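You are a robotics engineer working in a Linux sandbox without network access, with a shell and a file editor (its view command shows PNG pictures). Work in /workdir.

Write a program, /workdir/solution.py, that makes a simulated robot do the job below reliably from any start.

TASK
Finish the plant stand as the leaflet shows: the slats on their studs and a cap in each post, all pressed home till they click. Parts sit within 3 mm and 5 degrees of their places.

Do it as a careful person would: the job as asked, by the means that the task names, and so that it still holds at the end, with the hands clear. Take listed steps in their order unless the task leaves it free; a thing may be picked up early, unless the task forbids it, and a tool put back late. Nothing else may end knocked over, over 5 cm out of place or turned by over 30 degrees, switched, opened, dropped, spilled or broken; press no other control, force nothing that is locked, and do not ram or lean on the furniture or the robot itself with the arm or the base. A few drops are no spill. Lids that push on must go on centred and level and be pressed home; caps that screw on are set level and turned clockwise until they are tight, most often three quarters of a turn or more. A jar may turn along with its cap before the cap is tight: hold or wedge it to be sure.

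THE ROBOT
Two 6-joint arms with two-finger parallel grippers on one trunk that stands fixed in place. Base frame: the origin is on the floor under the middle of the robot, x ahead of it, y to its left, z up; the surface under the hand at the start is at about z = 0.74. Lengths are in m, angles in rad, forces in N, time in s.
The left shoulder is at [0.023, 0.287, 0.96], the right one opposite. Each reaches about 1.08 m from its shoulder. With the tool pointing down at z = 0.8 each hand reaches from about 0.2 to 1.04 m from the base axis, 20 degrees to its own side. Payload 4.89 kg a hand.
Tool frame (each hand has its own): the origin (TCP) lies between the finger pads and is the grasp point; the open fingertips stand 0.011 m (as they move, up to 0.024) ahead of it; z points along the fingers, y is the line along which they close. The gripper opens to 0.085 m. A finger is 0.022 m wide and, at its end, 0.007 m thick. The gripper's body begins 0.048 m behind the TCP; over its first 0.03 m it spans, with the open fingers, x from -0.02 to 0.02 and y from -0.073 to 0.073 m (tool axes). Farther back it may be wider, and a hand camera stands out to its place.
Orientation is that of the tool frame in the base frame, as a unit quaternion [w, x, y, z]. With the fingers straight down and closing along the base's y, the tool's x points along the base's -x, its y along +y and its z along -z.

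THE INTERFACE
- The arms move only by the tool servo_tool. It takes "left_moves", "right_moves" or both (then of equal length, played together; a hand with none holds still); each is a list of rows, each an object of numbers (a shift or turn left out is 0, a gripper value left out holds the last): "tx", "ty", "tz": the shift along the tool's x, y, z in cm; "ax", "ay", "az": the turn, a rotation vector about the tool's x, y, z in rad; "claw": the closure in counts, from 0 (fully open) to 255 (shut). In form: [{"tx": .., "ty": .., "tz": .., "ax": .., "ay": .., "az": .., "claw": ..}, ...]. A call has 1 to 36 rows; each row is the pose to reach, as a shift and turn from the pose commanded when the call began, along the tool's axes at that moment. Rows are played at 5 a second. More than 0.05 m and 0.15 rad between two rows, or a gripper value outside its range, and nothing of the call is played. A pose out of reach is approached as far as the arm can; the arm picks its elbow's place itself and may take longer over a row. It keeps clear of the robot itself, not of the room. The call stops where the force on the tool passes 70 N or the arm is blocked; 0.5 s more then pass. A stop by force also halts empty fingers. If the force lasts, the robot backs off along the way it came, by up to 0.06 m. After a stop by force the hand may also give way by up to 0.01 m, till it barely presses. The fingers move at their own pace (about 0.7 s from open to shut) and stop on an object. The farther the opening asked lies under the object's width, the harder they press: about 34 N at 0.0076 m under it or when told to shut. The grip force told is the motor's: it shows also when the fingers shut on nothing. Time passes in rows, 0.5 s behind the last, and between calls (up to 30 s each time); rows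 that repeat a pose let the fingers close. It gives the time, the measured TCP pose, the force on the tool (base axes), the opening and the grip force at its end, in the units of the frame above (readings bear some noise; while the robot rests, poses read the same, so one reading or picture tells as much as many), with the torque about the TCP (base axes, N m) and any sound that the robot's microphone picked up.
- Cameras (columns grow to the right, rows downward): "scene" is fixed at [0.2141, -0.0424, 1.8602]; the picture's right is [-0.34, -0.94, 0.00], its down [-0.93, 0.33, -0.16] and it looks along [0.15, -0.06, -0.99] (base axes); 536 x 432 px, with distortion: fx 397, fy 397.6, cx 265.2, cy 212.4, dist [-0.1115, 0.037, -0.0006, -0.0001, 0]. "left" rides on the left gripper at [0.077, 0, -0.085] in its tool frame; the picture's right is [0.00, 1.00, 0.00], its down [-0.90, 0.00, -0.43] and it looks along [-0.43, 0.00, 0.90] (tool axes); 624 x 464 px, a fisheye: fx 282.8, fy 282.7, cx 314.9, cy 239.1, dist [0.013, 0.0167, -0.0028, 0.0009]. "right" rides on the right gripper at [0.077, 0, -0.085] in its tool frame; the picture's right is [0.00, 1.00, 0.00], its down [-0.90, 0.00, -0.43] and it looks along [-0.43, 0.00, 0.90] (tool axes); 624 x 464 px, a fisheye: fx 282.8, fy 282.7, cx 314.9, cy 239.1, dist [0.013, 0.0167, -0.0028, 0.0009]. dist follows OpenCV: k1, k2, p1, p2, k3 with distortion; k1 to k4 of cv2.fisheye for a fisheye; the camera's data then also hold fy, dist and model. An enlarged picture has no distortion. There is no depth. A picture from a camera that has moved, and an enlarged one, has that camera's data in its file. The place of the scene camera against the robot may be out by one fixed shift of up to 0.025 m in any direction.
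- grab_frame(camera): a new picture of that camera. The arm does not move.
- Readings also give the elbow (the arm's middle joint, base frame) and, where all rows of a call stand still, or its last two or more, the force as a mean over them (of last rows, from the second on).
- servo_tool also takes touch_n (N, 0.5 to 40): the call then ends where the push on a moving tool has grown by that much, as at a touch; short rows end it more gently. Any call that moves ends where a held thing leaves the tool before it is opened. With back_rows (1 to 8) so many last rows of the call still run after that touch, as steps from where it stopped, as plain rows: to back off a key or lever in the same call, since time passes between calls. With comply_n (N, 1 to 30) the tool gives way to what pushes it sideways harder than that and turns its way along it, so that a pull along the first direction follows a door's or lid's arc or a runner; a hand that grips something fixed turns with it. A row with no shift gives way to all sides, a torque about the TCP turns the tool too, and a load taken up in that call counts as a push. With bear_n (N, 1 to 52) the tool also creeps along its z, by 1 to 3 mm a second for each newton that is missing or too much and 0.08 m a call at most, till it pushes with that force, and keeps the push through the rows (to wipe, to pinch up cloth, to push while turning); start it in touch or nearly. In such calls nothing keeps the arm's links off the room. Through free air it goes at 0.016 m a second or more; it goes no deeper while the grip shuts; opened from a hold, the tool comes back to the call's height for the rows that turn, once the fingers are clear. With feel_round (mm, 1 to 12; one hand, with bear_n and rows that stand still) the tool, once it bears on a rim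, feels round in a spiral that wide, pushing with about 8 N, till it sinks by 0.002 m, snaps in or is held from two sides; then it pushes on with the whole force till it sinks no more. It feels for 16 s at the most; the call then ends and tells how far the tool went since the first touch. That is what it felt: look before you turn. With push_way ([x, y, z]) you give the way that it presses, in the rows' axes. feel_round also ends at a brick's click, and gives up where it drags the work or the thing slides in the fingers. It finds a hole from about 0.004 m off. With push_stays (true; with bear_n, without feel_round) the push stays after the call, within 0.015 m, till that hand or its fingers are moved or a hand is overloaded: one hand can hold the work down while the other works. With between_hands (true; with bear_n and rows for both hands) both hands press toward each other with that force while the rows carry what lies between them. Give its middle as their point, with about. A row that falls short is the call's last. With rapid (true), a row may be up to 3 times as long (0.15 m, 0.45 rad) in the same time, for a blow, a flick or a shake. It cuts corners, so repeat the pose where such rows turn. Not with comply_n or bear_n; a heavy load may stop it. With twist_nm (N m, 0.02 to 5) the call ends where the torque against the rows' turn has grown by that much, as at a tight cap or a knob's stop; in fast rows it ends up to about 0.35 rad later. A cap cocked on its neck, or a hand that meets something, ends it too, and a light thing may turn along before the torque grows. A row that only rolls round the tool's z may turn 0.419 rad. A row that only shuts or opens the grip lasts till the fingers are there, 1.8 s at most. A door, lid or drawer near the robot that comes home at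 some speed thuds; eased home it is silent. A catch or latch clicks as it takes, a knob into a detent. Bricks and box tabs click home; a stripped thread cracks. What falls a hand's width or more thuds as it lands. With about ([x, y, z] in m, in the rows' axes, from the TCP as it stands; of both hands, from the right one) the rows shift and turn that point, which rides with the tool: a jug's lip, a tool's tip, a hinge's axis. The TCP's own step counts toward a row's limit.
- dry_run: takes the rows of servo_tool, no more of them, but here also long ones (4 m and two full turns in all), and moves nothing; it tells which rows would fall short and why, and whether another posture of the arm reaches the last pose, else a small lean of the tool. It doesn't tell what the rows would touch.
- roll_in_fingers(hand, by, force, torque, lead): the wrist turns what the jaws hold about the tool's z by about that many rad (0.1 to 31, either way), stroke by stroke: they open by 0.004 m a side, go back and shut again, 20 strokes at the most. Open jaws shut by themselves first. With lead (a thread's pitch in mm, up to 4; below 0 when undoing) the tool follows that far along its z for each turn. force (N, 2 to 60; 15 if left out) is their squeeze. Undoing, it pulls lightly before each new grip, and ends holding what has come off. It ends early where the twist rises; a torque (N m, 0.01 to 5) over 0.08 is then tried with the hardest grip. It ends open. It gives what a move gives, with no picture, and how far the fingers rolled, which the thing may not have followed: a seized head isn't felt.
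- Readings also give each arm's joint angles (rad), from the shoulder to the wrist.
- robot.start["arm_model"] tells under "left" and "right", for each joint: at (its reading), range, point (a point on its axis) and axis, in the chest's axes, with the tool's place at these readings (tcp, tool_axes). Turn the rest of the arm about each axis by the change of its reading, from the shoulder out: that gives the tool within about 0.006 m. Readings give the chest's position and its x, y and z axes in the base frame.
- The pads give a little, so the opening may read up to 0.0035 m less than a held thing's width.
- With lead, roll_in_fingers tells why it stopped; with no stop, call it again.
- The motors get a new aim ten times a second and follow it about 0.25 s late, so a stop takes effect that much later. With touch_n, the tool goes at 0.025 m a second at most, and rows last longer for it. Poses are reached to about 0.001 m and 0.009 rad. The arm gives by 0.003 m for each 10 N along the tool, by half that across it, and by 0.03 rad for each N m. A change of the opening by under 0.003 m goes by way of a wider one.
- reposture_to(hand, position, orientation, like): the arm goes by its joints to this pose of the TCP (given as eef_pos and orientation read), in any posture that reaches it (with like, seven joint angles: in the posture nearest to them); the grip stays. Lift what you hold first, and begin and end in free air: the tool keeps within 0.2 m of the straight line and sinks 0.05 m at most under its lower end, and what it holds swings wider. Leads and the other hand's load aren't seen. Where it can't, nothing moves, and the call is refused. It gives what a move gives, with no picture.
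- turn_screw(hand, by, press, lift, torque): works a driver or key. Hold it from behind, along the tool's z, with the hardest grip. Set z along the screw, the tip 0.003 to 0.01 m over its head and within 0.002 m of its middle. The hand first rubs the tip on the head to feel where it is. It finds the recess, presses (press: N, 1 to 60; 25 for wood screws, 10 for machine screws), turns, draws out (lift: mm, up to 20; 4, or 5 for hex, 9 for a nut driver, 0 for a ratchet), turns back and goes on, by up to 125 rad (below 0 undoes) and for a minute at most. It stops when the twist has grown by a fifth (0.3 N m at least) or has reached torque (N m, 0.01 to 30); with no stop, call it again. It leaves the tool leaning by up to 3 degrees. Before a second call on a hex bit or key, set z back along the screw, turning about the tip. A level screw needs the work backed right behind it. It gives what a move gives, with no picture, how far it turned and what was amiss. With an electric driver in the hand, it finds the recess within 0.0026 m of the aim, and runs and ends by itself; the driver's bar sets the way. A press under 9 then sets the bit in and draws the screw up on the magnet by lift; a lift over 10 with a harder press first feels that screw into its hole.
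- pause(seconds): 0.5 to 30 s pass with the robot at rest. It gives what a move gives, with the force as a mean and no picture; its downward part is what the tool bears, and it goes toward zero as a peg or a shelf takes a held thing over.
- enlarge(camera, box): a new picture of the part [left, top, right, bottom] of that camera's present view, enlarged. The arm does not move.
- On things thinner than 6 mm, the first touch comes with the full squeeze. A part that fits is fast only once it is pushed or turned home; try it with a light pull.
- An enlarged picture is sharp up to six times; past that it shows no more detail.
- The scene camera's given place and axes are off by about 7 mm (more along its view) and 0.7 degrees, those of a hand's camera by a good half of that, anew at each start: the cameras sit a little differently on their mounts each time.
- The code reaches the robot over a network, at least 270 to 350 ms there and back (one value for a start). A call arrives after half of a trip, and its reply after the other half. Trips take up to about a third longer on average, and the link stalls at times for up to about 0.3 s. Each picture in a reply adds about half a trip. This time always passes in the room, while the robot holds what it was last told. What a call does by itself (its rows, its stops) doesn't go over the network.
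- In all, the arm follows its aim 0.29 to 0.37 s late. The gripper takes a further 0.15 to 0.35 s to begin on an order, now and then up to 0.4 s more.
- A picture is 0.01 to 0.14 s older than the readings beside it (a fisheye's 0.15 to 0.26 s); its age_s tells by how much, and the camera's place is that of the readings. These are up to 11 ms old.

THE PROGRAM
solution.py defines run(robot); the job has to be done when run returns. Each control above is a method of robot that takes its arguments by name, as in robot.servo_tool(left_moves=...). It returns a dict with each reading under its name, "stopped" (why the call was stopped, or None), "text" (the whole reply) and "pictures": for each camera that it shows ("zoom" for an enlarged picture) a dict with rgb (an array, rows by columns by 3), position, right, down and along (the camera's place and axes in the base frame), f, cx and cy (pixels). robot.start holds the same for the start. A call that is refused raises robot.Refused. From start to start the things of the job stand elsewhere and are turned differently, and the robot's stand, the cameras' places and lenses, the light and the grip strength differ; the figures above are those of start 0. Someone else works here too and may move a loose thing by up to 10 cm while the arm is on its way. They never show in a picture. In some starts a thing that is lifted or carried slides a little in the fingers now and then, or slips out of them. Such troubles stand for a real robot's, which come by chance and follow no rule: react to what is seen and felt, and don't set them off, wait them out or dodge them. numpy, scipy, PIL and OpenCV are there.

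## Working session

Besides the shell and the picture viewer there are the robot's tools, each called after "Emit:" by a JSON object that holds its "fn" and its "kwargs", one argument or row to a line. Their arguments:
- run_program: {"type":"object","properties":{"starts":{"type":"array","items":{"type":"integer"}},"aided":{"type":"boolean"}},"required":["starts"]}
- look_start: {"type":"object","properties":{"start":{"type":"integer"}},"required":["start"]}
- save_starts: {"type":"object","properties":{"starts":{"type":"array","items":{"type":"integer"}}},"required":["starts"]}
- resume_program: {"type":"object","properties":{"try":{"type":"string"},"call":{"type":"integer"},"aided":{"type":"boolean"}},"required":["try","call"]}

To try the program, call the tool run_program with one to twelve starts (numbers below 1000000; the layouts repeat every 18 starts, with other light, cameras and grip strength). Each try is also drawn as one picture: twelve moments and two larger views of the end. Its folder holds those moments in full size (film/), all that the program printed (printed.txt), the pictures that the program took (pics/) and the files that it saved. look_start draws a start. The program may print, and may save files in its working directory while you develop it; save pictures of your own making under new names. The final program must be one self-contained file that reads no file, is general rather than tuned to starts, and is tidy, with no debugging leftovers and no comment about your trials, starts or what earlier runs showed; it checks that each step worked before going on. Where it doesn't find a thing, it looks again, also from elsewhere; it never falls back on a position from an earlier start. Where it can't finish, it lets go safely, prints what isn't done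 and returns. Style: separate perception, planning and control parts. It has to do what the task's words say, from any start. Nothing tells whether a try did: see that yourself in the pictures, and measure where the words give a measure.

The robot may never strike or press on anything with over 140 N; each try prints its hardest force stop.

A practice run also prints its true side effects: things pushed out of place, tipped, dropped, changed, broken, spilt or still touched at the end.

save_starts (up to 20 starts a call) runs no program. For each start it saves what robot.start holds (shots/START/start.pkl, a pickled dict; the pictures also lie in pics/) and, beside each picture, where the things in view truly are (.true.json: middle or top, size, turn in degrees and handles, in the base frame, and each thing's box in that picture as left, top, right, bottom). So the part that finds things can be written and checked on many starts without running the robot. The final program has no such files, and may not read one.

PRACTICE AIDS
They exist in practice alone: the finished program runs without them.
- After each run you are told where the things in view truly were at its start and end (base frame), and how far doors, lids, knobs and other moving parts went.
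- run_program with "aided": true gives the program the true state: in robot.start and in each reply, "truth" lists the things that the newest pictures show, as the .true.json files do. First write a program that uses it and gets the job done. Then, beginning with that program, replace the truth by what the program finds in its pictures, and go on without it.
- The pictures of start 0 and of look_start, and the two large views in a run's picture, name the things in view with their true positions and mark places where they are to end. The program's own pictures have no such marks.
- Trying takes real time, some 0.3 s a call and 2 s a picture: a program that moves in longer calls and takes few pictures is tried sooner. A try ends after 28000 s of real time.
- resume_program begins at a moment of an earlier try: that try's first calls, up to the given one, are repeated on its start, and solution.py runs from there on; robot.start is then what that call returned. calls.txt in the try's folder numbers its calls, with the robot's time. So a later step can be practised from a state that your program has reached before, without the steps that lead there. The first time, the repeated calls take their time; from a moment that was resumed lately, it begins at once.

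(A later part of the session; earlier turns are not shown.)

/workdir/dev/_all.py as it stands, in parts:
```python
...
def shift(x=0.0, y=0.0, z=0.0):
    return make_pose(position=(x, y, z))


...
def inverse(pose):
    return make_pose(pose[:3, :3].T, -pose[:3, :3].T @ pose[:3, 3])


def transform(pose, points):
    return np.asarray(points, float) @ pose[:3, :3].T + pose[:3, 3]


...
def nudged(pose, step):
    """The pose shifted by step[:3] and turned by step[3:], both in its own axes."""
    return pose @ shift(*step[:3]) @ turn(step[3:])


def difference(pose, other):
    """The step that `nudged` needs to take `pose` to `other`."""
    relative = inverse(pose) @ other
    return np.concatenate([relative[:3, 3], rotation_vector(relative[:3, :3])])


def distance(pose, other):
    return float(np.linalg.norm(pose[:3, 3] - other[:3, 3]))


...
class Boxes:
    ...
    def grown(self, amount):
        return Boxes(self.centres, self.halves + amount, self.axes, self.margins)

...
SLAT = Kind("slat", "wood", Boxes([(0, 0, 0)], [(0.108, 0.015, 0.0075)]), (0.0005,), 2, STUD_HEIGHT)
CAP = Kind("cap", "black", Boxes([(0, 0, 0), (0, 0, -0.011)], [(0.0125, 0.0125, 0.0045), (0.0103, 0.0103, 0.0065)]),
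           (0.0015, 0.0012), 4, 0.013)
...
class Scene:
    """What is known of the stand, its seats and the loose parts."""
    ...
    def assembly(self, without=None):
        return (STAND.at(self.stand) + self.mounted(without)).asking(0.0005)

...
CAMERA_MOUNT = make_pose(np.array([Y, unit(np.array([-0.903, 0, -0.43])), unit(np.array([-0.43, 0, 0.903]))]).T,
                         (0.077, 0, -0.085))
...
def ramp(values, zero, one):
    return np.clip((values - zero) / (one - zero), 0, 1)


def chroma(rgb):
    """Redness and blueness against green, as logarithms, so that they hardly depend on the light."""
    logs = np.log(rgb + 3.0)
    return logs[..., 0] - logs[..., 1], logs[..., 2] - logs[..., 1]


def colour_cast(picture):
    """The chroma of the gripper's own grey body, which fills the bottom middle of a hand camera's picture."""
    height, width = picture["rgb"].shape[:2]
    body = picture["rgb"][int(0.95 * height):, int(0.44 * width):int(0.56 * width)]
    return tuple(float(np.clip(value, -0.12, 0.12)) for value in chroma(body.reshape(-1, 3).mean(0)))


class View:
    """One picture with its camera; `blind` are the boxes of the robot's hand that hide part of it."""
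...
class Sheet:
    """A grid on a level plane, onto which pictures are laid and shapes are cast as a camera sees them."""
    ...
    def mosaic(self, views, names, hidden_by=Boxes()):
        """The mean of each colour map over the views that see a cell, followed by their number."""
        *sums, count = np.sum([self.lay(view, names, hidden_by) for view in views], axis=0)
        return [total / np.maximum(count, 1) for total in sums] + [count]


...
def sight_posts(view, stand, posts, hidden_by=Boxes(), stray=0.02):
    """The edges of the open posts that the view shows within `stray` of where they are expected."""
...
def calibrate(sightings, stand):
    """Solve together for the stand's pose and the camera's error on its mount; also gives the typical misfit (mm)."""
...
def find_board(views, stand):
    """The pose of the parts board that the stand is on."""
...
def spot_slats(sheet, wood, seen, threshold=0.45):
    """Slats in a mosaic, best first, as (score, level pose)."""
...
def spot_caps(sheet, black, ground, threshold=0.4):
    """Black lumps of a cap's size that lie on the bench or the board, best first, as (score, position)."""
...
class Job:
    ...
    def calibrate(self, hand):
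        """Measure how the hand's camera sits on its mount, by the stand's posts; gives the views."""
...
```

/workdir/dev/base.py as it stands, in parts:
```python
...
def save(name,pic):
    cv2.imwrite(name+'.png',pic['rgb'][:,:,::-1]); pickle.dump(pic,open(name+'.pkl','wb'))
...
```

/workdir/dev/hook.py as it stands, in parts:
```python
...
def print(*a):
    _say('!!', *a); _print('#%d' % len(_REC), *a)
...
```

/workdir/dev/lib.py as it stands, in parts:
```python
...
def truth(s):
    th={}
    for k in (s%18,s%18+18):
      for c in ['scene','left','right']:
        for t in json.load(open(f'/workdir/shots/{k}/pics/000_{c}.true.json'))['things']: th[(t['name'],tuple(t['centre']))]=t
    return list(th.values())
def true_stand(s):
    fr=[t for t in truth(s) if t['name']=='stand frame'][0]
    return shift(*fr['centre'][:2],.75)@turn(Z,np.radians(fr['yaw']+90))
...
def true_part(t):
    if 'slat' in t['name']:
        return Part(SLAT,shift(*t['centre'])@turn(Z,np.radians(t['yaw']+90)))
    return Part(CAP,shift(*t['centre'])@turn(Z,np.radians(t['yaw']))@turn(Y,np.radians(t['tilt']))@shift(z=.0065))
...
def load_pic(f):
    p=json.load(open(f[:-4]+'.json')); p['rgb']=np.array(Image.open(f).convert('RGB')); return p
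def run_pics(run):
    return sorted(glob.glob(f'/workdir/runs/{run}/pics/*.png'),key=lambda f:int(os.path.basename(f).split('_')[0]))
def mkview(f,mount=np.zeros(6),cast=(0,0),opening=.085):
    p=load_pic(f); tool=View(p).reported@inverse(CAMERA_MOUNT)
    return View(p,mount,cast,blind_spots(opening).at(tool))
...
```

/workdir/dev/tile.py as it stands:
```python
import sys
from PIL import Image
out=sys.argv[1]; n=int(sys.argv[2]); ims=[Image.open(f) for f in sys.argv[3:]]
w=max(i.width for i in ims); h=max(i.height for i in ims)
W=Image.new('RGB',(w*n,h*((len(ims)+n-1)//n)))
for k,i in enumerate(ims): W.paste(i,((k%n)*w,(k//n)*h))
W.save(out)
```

View /tmp/a.png

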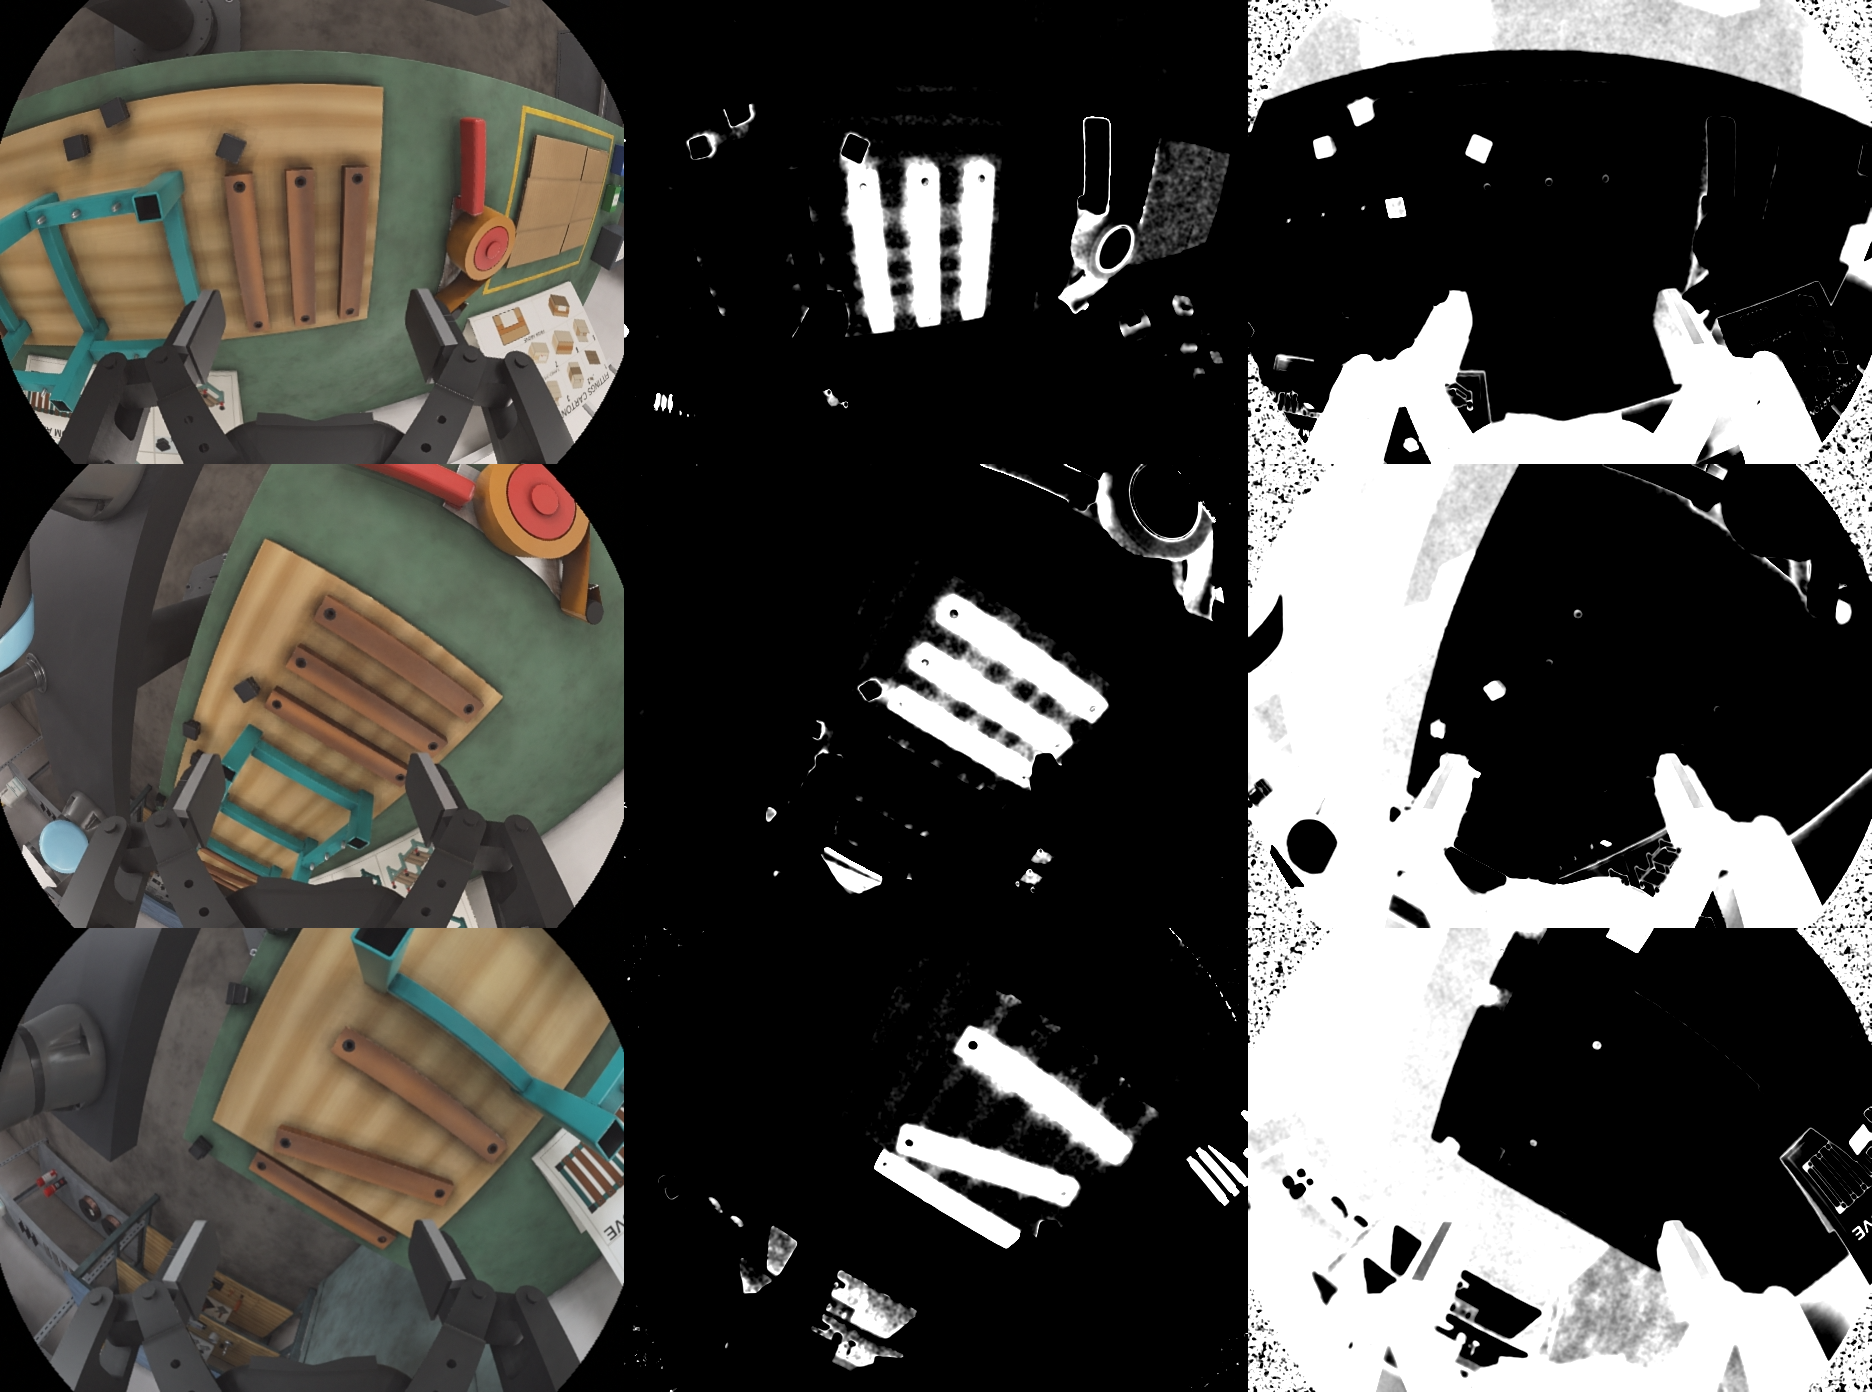

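```bash
cd /workdir; cat > dev/c3.py <<'E'
from lib import *
P='/workdir/runs/009_start5/pics/'
cast={c:colour_cast(load_pic(P+f'000_{c}.png')) for c in ('left','right')}
rows=[]
for f,c,box in ('076_left','left',(200,120,400,270)),('095_zoom','right',(200,150,560,420)),('083_zoom','right',(100,80,460,350)):
    v=mkview(P+f+'.png',cast=cast[c]); rgb=v.rgb.astype(np.float32)
    r,b=chroma(cv2.GaussianBlur(rgb,(0,0),.7)); r-=cast[c][0]; b-=cast[c][1]
    hue=np.degrees(np.arctan2(-b,r))
    g=lambda x,a,b_:np.dstack([(ramp(x,a,b_)*255).astype(np.uint8)]*3)
    ims=[v.rgb,g(hue,75,30),g(r,0.1,.4)]
    rows.append(np.hstack([cv2.resize(i[box[1]:box[3],box[0]:box[2]],(620,465),interpolation=cv2.INTER_NEAREST) for i in ims]))
    if f=='076_left':
        for x in range(274,326,2): print(x,v.rgb[238:243,x].mean(0).round(),'%.2f %.2f %.0f'%(r[238:243,x].mean(),b[238:243,x].mean(),hue[238:243,x].mean()))
Image.fromarray(np.vstack(rows)).save('/tmp/a.png')
E
python3 dev/c3.py
```

```text
274 [145. 114.  80.] 0.19 -0.33 60
276 [144. 114.  81.] 0.18 -0.33 61
278 [132. 104.  73.] 0.19 -0.33 61
280 [126.  99.  70.] 0.19 -0.33 60
282 [122.  96.  69.] 0.19 -0.31 58
284 [107.  84.  60.] 0.20 -0.30 56
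286 [100.  78.  58.] 0.20 -0.28 54
288 [83. 57. 38.] 0.29 -0.33 48
290 [150. 109.  82.] 0.28 -0.27 44
292 [154. 108.  78.] 0.30 -0.31 46
294 [153. 108.  77.] 0.30 -0.31 46
296 [152. 106.  76.] 0.31 -0.31 45
298 [147. 103.  74.] 0.31 -0.30 45
300 [136.  96.  71.] 0.30 -0.28 42
302 [126.  88.  67.] 0.30 -0.25 40
304 [120.  85.  66.] 0.29 -0.23 38
306 [114.  82.  65.] 0.27 -0.21 37
308 [112.  81.  66.] 0.27 -0.19 35
310 [112.  82.  66.] 0.26 -0.19 36
312 [115.  85.  68.] 0.26 -0.20 38
314 [119.  90.  68.] 0.22 -0.26 49
316 [130. 103.  73.] 0.19 -0.32 59
318 [132. 105.  73.] 0.19 -0.33 61
320 [138. 110.  77.] 0.18 -0.33 61
322 [141. 112.  79.] 0.18 -0.33 61
324 [137. 110.  77.] 0.18 -0.33 62
```

View /tmp/a.png

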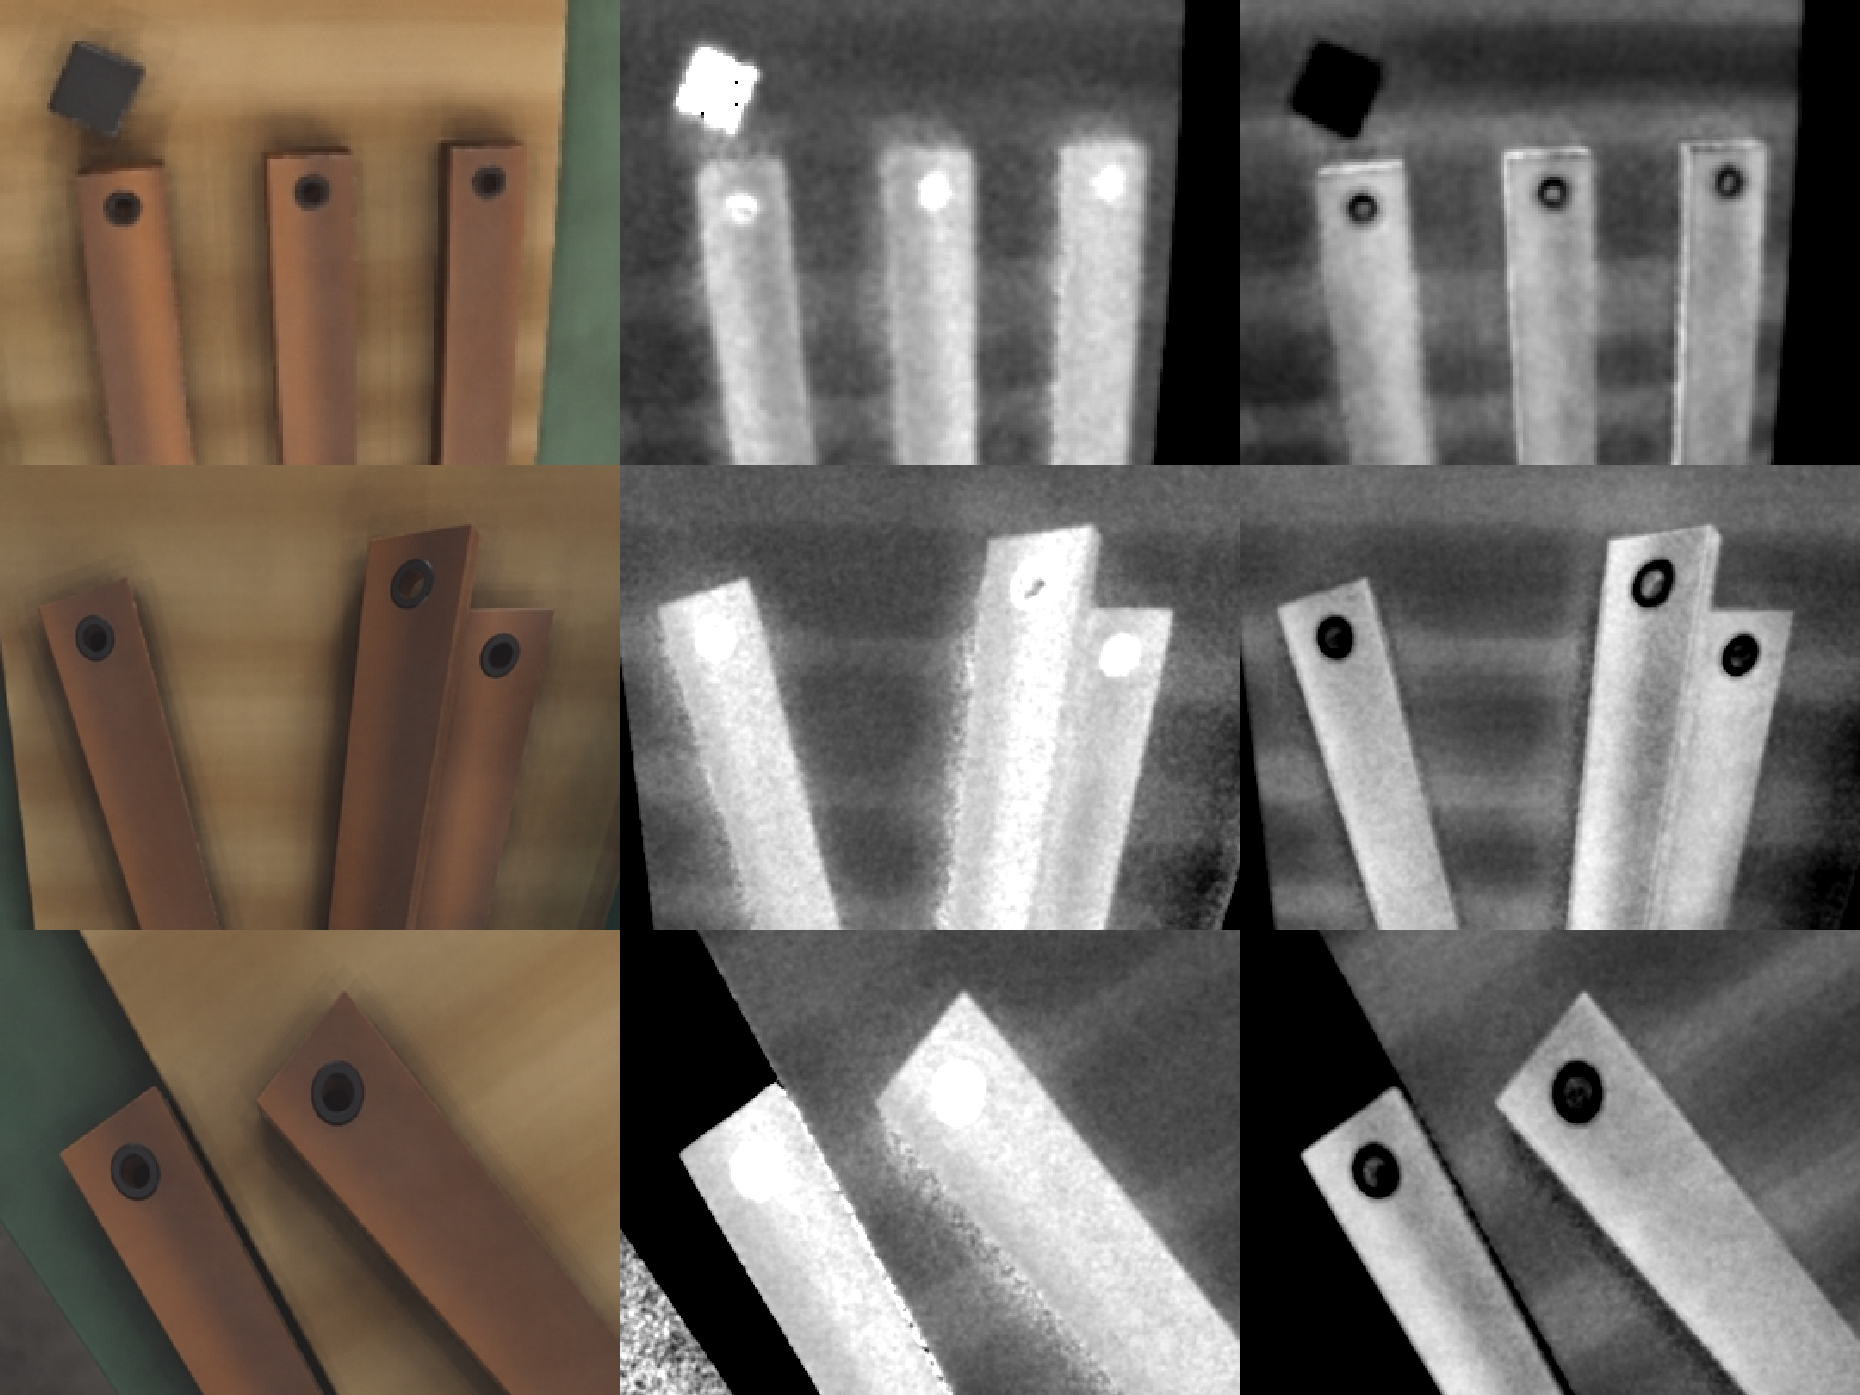

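```bash
cd /workdir; python3 dev/tile.py /tmp/a.png 2 runs/007_start0/under.png runs/007_start0/h.png runs/007_start0/e.png runs/005_start0/hole.png; cat runs/007_start0/printed.txt | cut -c1-200 | head -40
```

```text
[-9.08451781e-04 -6.03375174e-05  3.32501541e-05]
([0.479, 0.074, 0.901], -90.0, 0) [0.479  0.0743 0.9193]
touch(0.002, 0) t 46.6 p [0.4814 0.0744 0.8506] cmd [0.4814 0.0744 0.8506] F [-0.7 -0.1 -0.6] T [0.05, 0.01, 0.03] w 0.03 ff 33.9 | stopped in row 5 (left hand): the force on the tool changed by as mu
stay t 48.1 p [0.4814 0.0743 0.8506] cmd [0.4814 0.0744 0.8506] F [-1.9  1.   1.1] T [0.04, 0.06, 0.04] w 0.03 ff 34.1 | None []
up [0.0015 0.0006 0.0007]
touch(0, 0.002) t 54.6 p [0.4796 0.0762 0.8457] cmd [0.4796 0.0762 0.8457] F [ 2.4 -3.7  1. ] T [-0.11, -0.01, 0.05] w 0.03 ff 33.7 | None []
stay t 56.1 p [0.4797 0.0761 0.8446] cmd [0.4796 0.0762 0.8457] F [ 0.3 -3.6  0. ] T [-0.08, 0.0, 0.09] w 0.03 ff 33.9 | None []
up [ 0.0006  0.0009 -0.0008]
touch(0.003, 0) t 62.4 p [0.4838 0.0744 0.8528] cmd [0.4838 0.0744 0.8528] F [-0.5 -1.3 -0.6] T [0.02, -0.03, -0.03] w 0.03 ff 33.8 | stopped in row 4 (left hand): the force on the tool changed by as 
stay t 63.9 p [0.4838 0.0744 0.8528] cmd [0.4838 0.0744 0.8528] F [-0.3  0.2  0.1] T [-0.01, -0.03, 0.01] w 0.03 ff 33.7 | None []
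up [-0.0003  0.0001 -0.0006]
touch(0, 0.003) t 70.5 p [0.4804 0.077  0.8469] cmd [0.4804 0.077  0.8469] F [-0.4 -2.5  4.4] T [-0.01, 0.24, -0.09] w 0.03 ff 34.1 | None []
stay t 72.0 p [0.4803 0.077  0.8468] cmd [0.4804 0.077  0.8469] F [ 2.6 -1.3  5. ] T [-0.01, 0.2, -0.11] w 0.03 ff 33.5 | None []
up [-0.0011  0.0004 -0.002 ]
seat t 79.2 p [0.48   0.0753 0.8406] cmd [0.48   0.0753 0.8406] F [ 0.6 -0.8  0.6] T [0.0, -0.2, -0.01] w 0.03 ff 33.8 | stopped in row 9 (left hand): the force on the tool changed by as much as was a
stay t 80.7 p [0.48   0.0753 0.8407] cmd [0.48   0.0753 0.8406] F [0.6 2.9 0. ] T [0.09, -0.31, 0.0] w 0.03 ff 34.0 | None []
open t 82.9 p [0.4799 0.0744 0.8406] cmd [0.48   0.0753 0.8406] F [-0.3  0.4 -0.2] T [0.0, -0.02, -0.03] w 0.0402 ff 0.0 | None []
tip t 89.8 p [0.4808 0.0739 0.8538] cmd [0.4808 0.0739 0.8538] F [-0.2  0.7 -0.7] T [0.02, 0.0, -0.01] w 0.0002 ff 26.1 | stopped in row 5 (left hand): the force on the tool changed by as much as was 
press t 91.6 p [0.4808 0.0739 0.8537] cmd [0.4808 0.0739 0.8458] F [-4.1  2.7 19.4] T [0.06, 0.1, -0.02] w 0.0002 ff 23.8 | None []
grip t 101.2 p [0.3077 0.2128 0.7855] cmd [0.3076 0.2129 0.7854] F [ 0.1 -0.1  0.5] T [0.02, -0.01, 0.01] w 0.0246 ff 33.6 | None []
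[([0.386, 0.16, 0.852], 0.0, 0)] [0.3857 0.1601 0.8769]
touch(0.001, 0) t 109.6 p [0.3848 0.1607 0.8643] cmd [0.3848 0.1607 0.8643] F [-0.8  1.  -0.4] T [0.02, 0.04, 0.0] w 0.0246 ff 33.6 | None []
up [ 4.e-04 -3.e-04  1.e-04]
[([0.385, 0.16, 0.853], 0.0, 0)] [0.3852 0.1603 0.8773]
touch(0, 0.001) t 116.1 p [0.3847 0.1603 0.8656] cmd [0.3847 0.1603 0.8656] F [-0.6  0.   0.2] T [0.0, 0.04, -0.04] w 0.0246 ff 33.8 | None []
up [ 4.e-04 -1.e-04 -2.e-04]
[([0.387, 0.159, 0.853], 0.0, 0)] [0.3871 0.1593 0.8772]
touch(0.002, 0) t 122.5 p [0.3872 0.1602 0.8725] cmd [0.3872 0.1602 0.8725] F [ 0.5 -0.6  0.4] T [-0.02, -0.01, -0.02] w 0.0246 ff 33.8 | stopped in row 5 (left hand): the force on the tool changed by
up [-1.e-04  3.e-04 -8.e-04]
[([0.386, 0.162, 0.852], 0.0, 0)] [0.3855 0.1621 0.8766]
touch(0, 0.002) t 128.9 p [0.385  0.1609 0.8694] cmd [0.385  0.1609 0.8694] F [-0.4 -3.6 -1.5] T [-0.13, 0.06, 0.0] w 0.0246 ff 33.8 | stopped in row 5 (left hand): the force on the tool changed by as
up [0.0004 0.0016 0.0003]
[([0.388, 0.16, 0.853], 0.0, 0)] [0.3876 0.1596 0.8775]
touch(0.003, 0) t 135.3 p [0.3878 0.1598 0.8724] cmd [0.3878 0.1598 0.8724] F [0.7 0.2 0.8] T [-0.01, -0.03, 0.0] w 0.0246 ff 34.3 | stopped in row 5 (left hand): the force on the tool changed by as m
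up [-0.0005 -0.0002 -0.0006]
[([0.386, 0.163, 0.852], 0.0, 0)] [0.3853 0.1627 0.8766]
touch(0, 0.003) t 141.7 p [0.3848 0.1626 0.8723] cmd [0.3848 0.1626 0.8723] F [0.4 0.  1.8] T [0.0, -0.01, 0.01] w 0.0246 ff 34.1 | stopped in row 5 (left hand): the force on the tool changed by as mu
up [-0.0002  0.0003 -0.0004]
side t 149.4 p [0.3853 0.1603 0.8691] cmd [0.3856 0.1595 0.8695] F [-1.7  0.5  0.6] T [-0.01, 0.08, 0.02] w 0.0246 ff 33.8 | None []
side t 151.0 p [0.3862 0.1605 0.8693] cmd [0.3866 0.1595 0.8695] F [-4.7  0.1  1.1] T [-0.04, 0.14, -0.01] w 0.0246 ff 34.0 | None []
```

View /tmp/a.png

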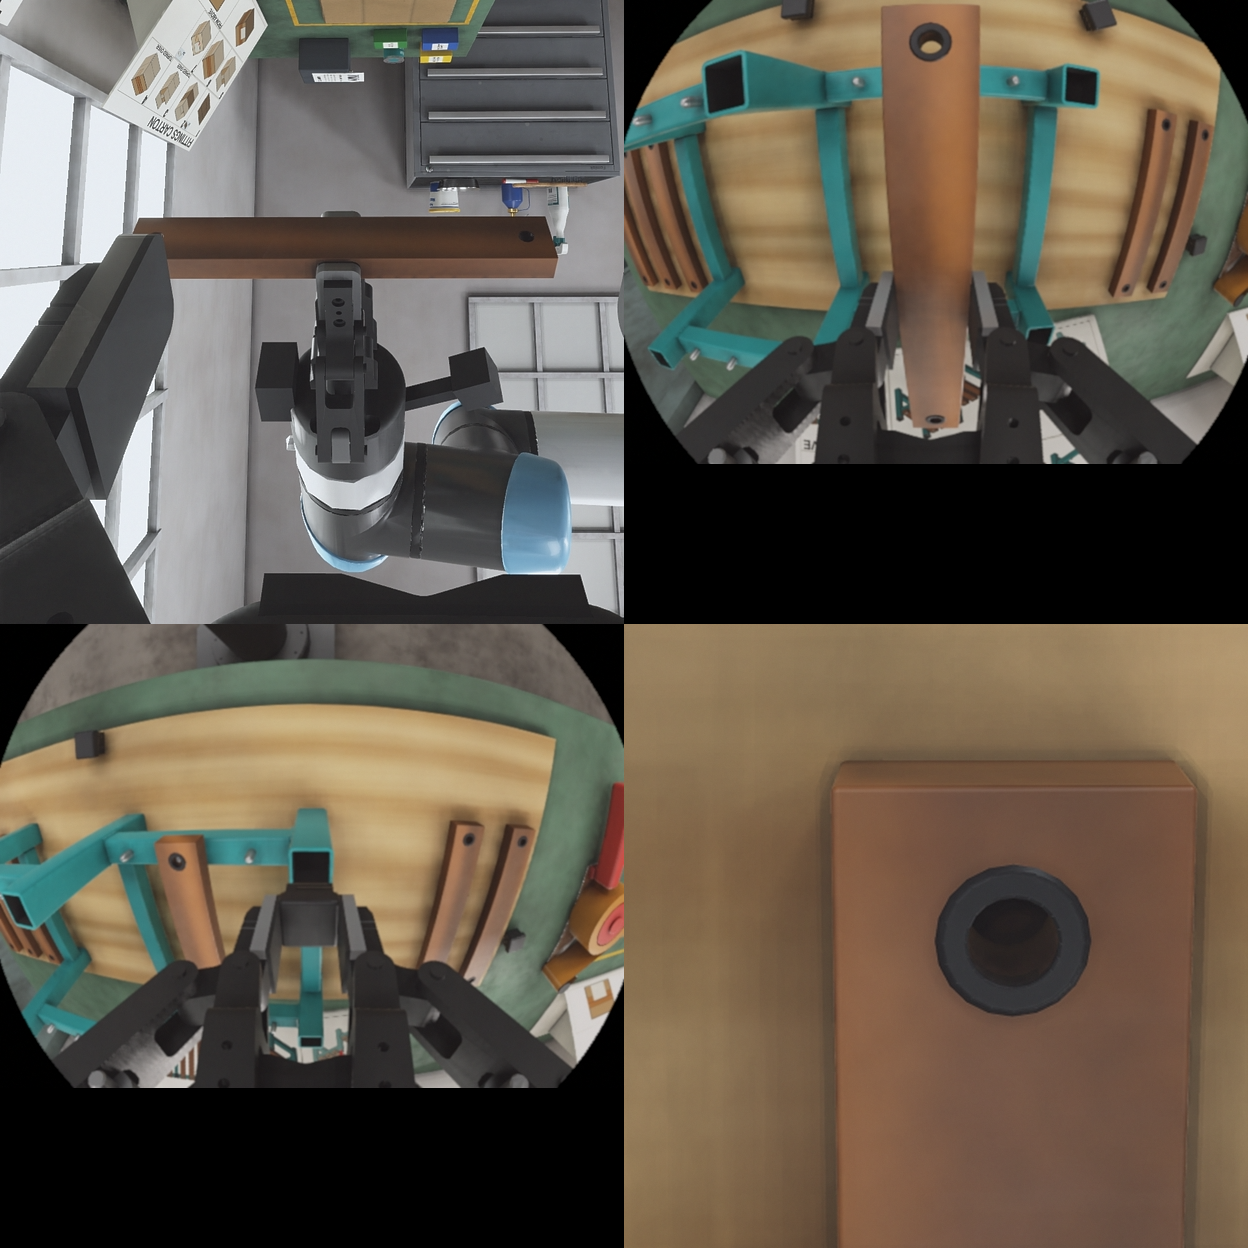

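```bash
cd /workdir; sed -n 1238,1262p runs/009_start5/calls.txt | tr '\n' ';'; cat > dev/pp.py <<'E'
from lib import *
# list the pictures of a run with call numbers and tool poses
run=sys.argv[1]; a,b=int(sys.argv[2]),int(sys.argv[3])
calls=[l.split() for l in open(f'/workdir/runs/{run}/calls.txt')]
pc=[int(c[0]) for c in calls if c[3] in('grab_frame','enlarge')]
out=[]
for n,f in zip(pc,run_pics(run)[3:]):
    if a<=n<=b:
        t=View(load_pic(f)).reported@inverse(CAMERA_MOUNT); out.append(f)
        print(n,os.path.basename(f),t[:3,3].round(3),'z',t[:3,2].round(2),'y',t[:3,1].round(2))
if len(sys.argv)>4:
    k=int(sys.argv[4]); w=1860//k; ims=[Image.open(f) for f in out]; ims=[i.resize((w,w*i.height//i.width)) for i in ims]
    W=Image.new('RGB',(w*k,max(i.height for i in ims)*((len(ims)+k-1)//k)))
    for j,i in enumerate(ims): W.paste(i,((j%k)*w,(j//k)*max(i.height for i in ims)))
    W.save('/tmp/a.png')
E
python3 dev/pp.py 009_start5 1238 1262 4
```

```text
1238 4005.7 s servo_tool;1239 4006.2 s grab_frame;1240 4022.7 s servo_tool;1241 4027.2 s servo_tool;1242 4027.7 s enlarge;1243 4032.9 s servo_tool;1244 4033.3 s enlarge;1245 4043.0 s servo_tool;1246 4045.3 s servo_tool;1247 4045.6 s enlarge;1248 4047.4 s servo_tool;1249 4051.2 s servo_tool;1250 4053.3 s servo_tool;1251 4055.3 s servo_tool;1252 4058.5 s servo_tool;1253 4061.9 s servo_tool;1254 4062.3 s enlarge;1255 4067.6 s servo_tool;1256 4071.1 s servo_tool;1257 4071.5 s enlarge;1258 4077.5 s servo_tool;1259 4077.8 s enlarge;1260 4083.1 s servo_tool;1261 4085.2 s servo_tool;1262 4085.7 s enlarge;1239 1316_right.png [ 0.408 -0.529  0.953] z [ 0.    0.44 -0.9 ] y [0.5  0.78 0.38]
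1242 1319_zoom.png [0.414 0.26  0.848] z [-0.31 -0.31 -0.9 ] y [-0.05  0.95 -0.31]
1244 1321_zoom.png [0.386 0.244 0.867] z [-0.15  0.16 -0.98] y [-0.85  0.48  0.21]
1247 1324_zoom.png [0.352 0.229 0.838] z [-0. -0. -1.] y [ 0.46  0.89 -0.  ]
1254 1331_zoom.png [0.318 0.028 0.867] z [ 0.22 -0.   -0.98] y [0.85 0.5  0.19]
1257 1334_zoom.png [0.292 0.035 0.864] z [-0.    0.22 -0.98] y [ 0.   -0.98 -0.22]
1259 1336_zoom.png [0.286 0.078 0.866] z [-0.15  0.16 -0.98] y [ 0.48 -0.85 -0.21]
1262 1339_zoom.png [0.313 0.078 0.867] z [ 0.15  0.15 -0.98] y [0.49 0.85 0.21]
```

View /tmp/a.png

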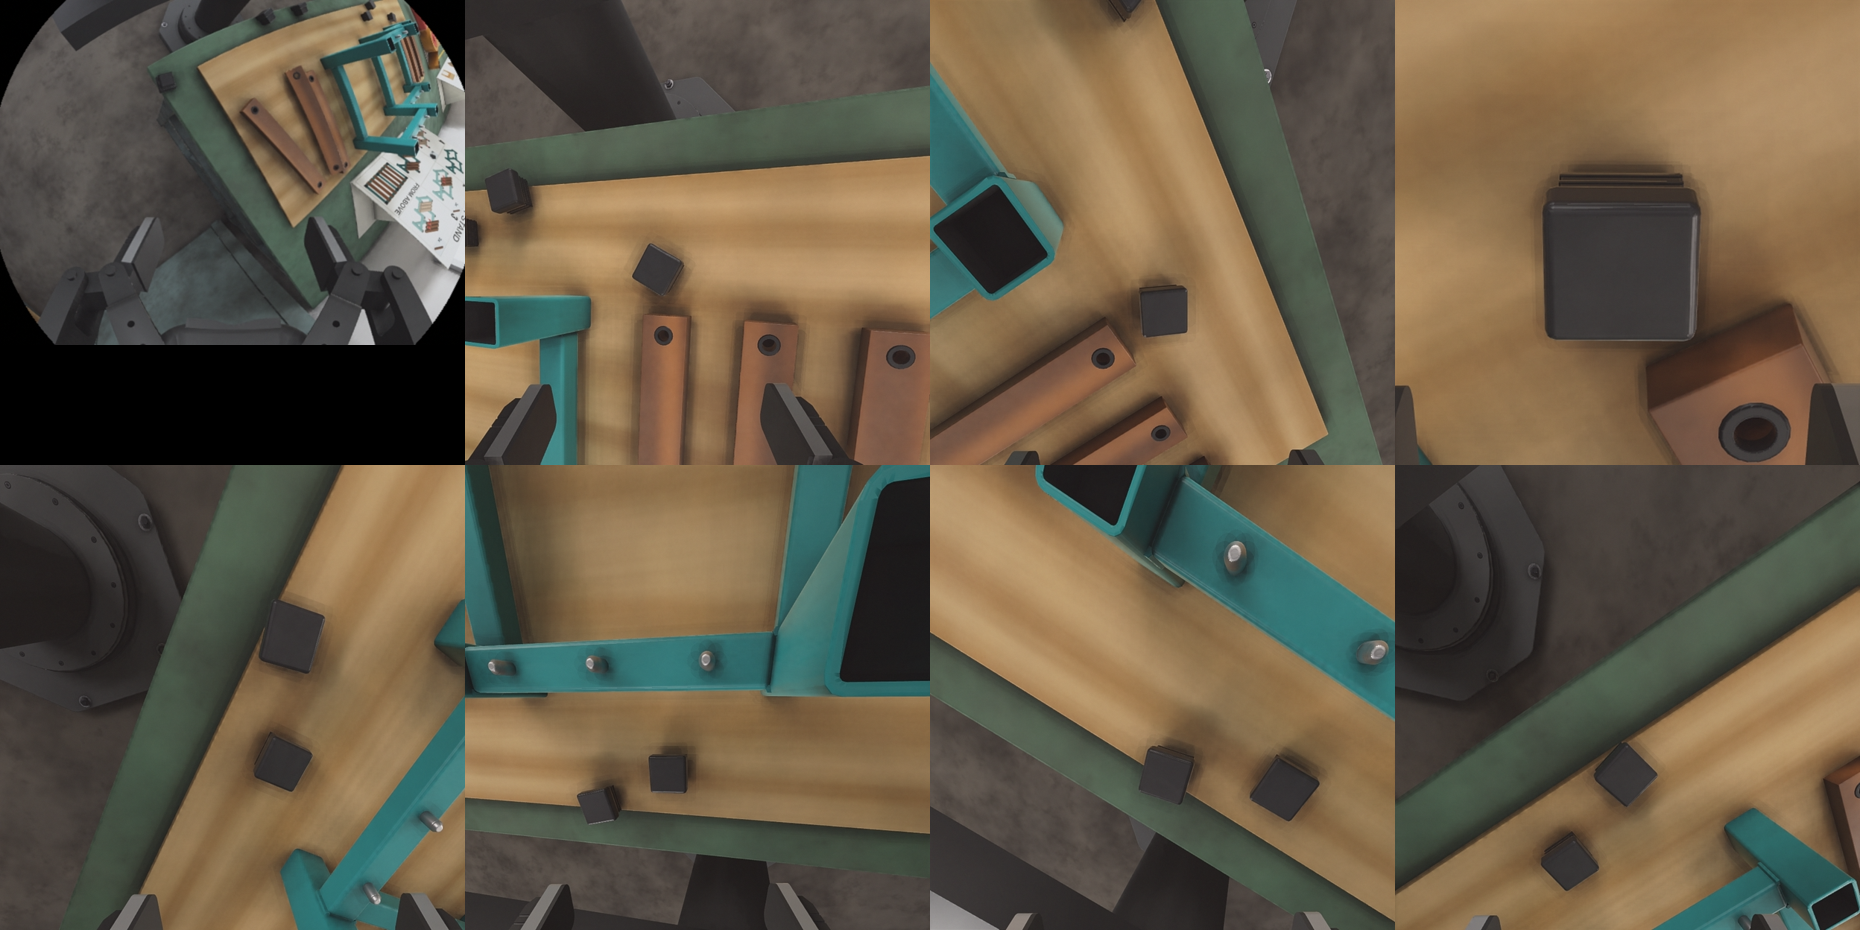

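```bash
cd /workdir; cat > dev/b1.py <<'E'
from lib import *
import _all
def setup(run,s):
    F=run_pics(run); cast={c:colour_cast(load_pic([f for f in F[:3] if c in f][0])) for c in ('left','right')}
    F=F[3:]; stand=true_stand(s); mounts={}; V=[]
    for c,fs in ('left',F[:7]),('right',F[7:14]):
        views=[mkview(f,cast=cast[c]) for f in fs]
        for stray in .025,.006:
            found=[sight_posts(v,stand,range(6),stray=stray) for v in views]
            stand,m,typ=calibrate(sum(found,[]),stand)
            for v in views: v.pose=nudged(v.reported,m)
        mounts[c]=m; V+=views
        print(c,typ,(stand-true_stand(s))[:3,3]*1000,m*1000)
    for f in F[14:20]:
        c='left' if 'left' in f else 'right'; V.append(mkview(f,mounts[c],cast[c]))
    return stand,V
if __name__=='__main__':
  for run,s in ('009_start5',5),('009_start6',6),('009_start16',16):
    stand,V=setup(run,s); sc=Scene(stand); sc.board=find_board(V,stand); print(difference(stand,sc.board))
    T=[true_part(t) for t in truth(s) if 'slat' in t['name'] or 'cap' in t['name']]
    sheet = Sheet(sc.board@shift(z=.006),.3,.6,.002)
    wood, black, board, bench, seen = sheet.mosaic(V, ["wood", "black", "board", "bench"], sc.assembly().grown(0.004))
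    im=(np.dstack([wood,bench*.6+board*.3,black])*255).astype(np.uint8)
    for k,g in [(SLAT,g) for g in spot_slats(sheet,wood,seen)]+[(CAP,(a,shift(*p))) for a,p in spot_caps(sheet,black,board+bench+wood)]:
        d=min(distance(g[1],t.pose) for t in T if t.kind is k)
        u=(transform(inverse(sheet.pose),g[1][:3,3])[:2]/.002+sheet.half).astype(int); cv2.circle(im,tuple(u),8,(255,255,255))
        print(k.name,'%.2f'%g[0],g[1][:2,3].round(3),'d%.0f'%(d*1000))
    Image.fromarray(im).save(f'/tmp/m{s}.png')
E
python3 dev/b1.py; python3 dev/tile.py /tmp/a.png 3 /tmp/m5.png /tmp/m6.png /tmp/m16.png; python3 -c "
from PIL import Image
i=Image.open('/tmp/a.png'); i.resize((i.width*2,i.height*2)).save('/tmp/a.png')"
```

```text
left 0.17033880545133662 [-0.0396  0.3793  0.2901] [ 0.7943 -2.1648 -4.9455 -0.0523 -4.3282  6.7514]
right 0.16968095868960184 [-0.5591 -0.267  -0.3697] [ 0.5734 -1.9231  2.2126  2.6893 -0.1648  6.8175]
[-0.024  0.     0.     0.     0.     0.   ]
slat 0.79 [ 0.467 -0.438] d9
slat 0.75 [0.495 0.37 ] d7
slat 0.75 [0.473 0.23 ] d17
slat 0.74 [ 0.499 -0.252] d10
slat 0.74 [ 0.481 -0.354] d6
slat 0.72 [0.483 0.292] d11
slat 0.63 [0.527 0.304] d38
slat 0.63 [0.537 0.298] d48
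slat 0.62 [0.465 0.3  ] d25
cap 0.86 [0.323 0.056] d12
cap 0.84 [0.293 0.112] d13
cap 0.80 [0.351 0.232] d12
cap 0.75 [ 0.269 -0.172] d7
cap 0.69 [ 0.263 -0.262] d9
cap 0.65 [ 0.289 -0.464] d13
cap 0.64 [0.241 0.576] d363
cap 0.55 [0.241 0.488] d281
cap 0.55 [ 0.243 -0.06 ] d109
cap 0.54 [ 0.243 -0.104] d66
cap 0.54 [0.243 0.454] d249
cap 0.53 [0.243 0.36 ] d170
left 0.1506964116889456 [ 0.0882 -0.0883  0.2412] [-1.5206 -2.945  -0.9372 -4.7673  5.8765  1.0774]
right 0.21121906370241347 [-0.5627 -0.8004 -0.5063] [ 1.244  -3.0434  6.5748 -4.3768  5.8006  2.7492]
[-0.024  0.     0.     0.     0.     0.   ]
slat 0.81 [ 0.371 -0.347] d3
slat 0.80 [0.9   0.066] d3
slat 0.79 [ 0.558 -0.282] d4
slat 0.76 [ 0.508 -0.323] d3
slat 0.76 [0.948 0.114] d2
slat 0.70 [0.964 0.279] d13
slat 0.49 [ 0.497 -0.346] d24
slat 0.48 [0.921 0.095] d32
slat 0.45 [ 0.457 -0.306] d55
cap 0.82 [ 0.432 -0.128] d13
cap 0.80 [0.678 0.084] d12
cap 0.78 [ 0.593 -0.032] d12
cap 0.76 [ 0.425 -0.197] d14
cap 0.73 [0.995 0.208] d18
cap 0.67 [0.813 0.309] d6
cap 0.61 [0.968 0.478] d233
cap 0.54 [0.735 0.251] d95
cap 0.53 [0.656 0.172] d94
cap 0.53 [0.893 0.409] d132
cap 0.53 [0.718 0.234] d119
cap 0.53 [0.859 0.375] d85
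left 0.2628997383835041 [-0.0428  0.0097  0.0171] [ 1.4199 -1.2731  1.8413 -0.2893  5.4825  3.4362]
right 0.1890131781268206 [ 0.8379  0.7877 -0.7448] [-2.2199 -1.949   0.7545 -3.9639 -0.6218  3.0754]
[-0.024 -0.     0.     0.     0.     0.   ]
slat 0.78 [0.416 0.391] d7
slat 0.76 [0.437 0.233] d4
slat 0.76 [ 0.441 -0.391] d7
slat 0.76 [ 0.447 -0.251] d8
slat 0.74 [ 0.441 -0.315] d5
slat 0.74 [0.438 0.293] d8
slat 0.61 [ 0.409 -0.319] d31
slat 0.61 [ 0.477 -0.319] d37
slat 0.61 [ 0.477 -0.321] d37
cap 0.93 [ 0.403 -0.439] d5
cap 0.83 [0.255 0.157] d13
cap 0.82 [ 0.243 -0.263] d14
cap 0.82 [0.248 0.369] d16
cap 0.72 [0.194 0.577] d225
cap 0.71 [0.223 0.073] d10
cap 0.62 [0.213 0.039] d8
cap 0.57 [0.196 0.331] d66
cap 0.56 [0.196 0.555] d203
cap 0.56 [0.194 0.501] d153
cap 0.54 [0.198 0.309] d77
cap 0.54 [0.196 0.479] d132
```

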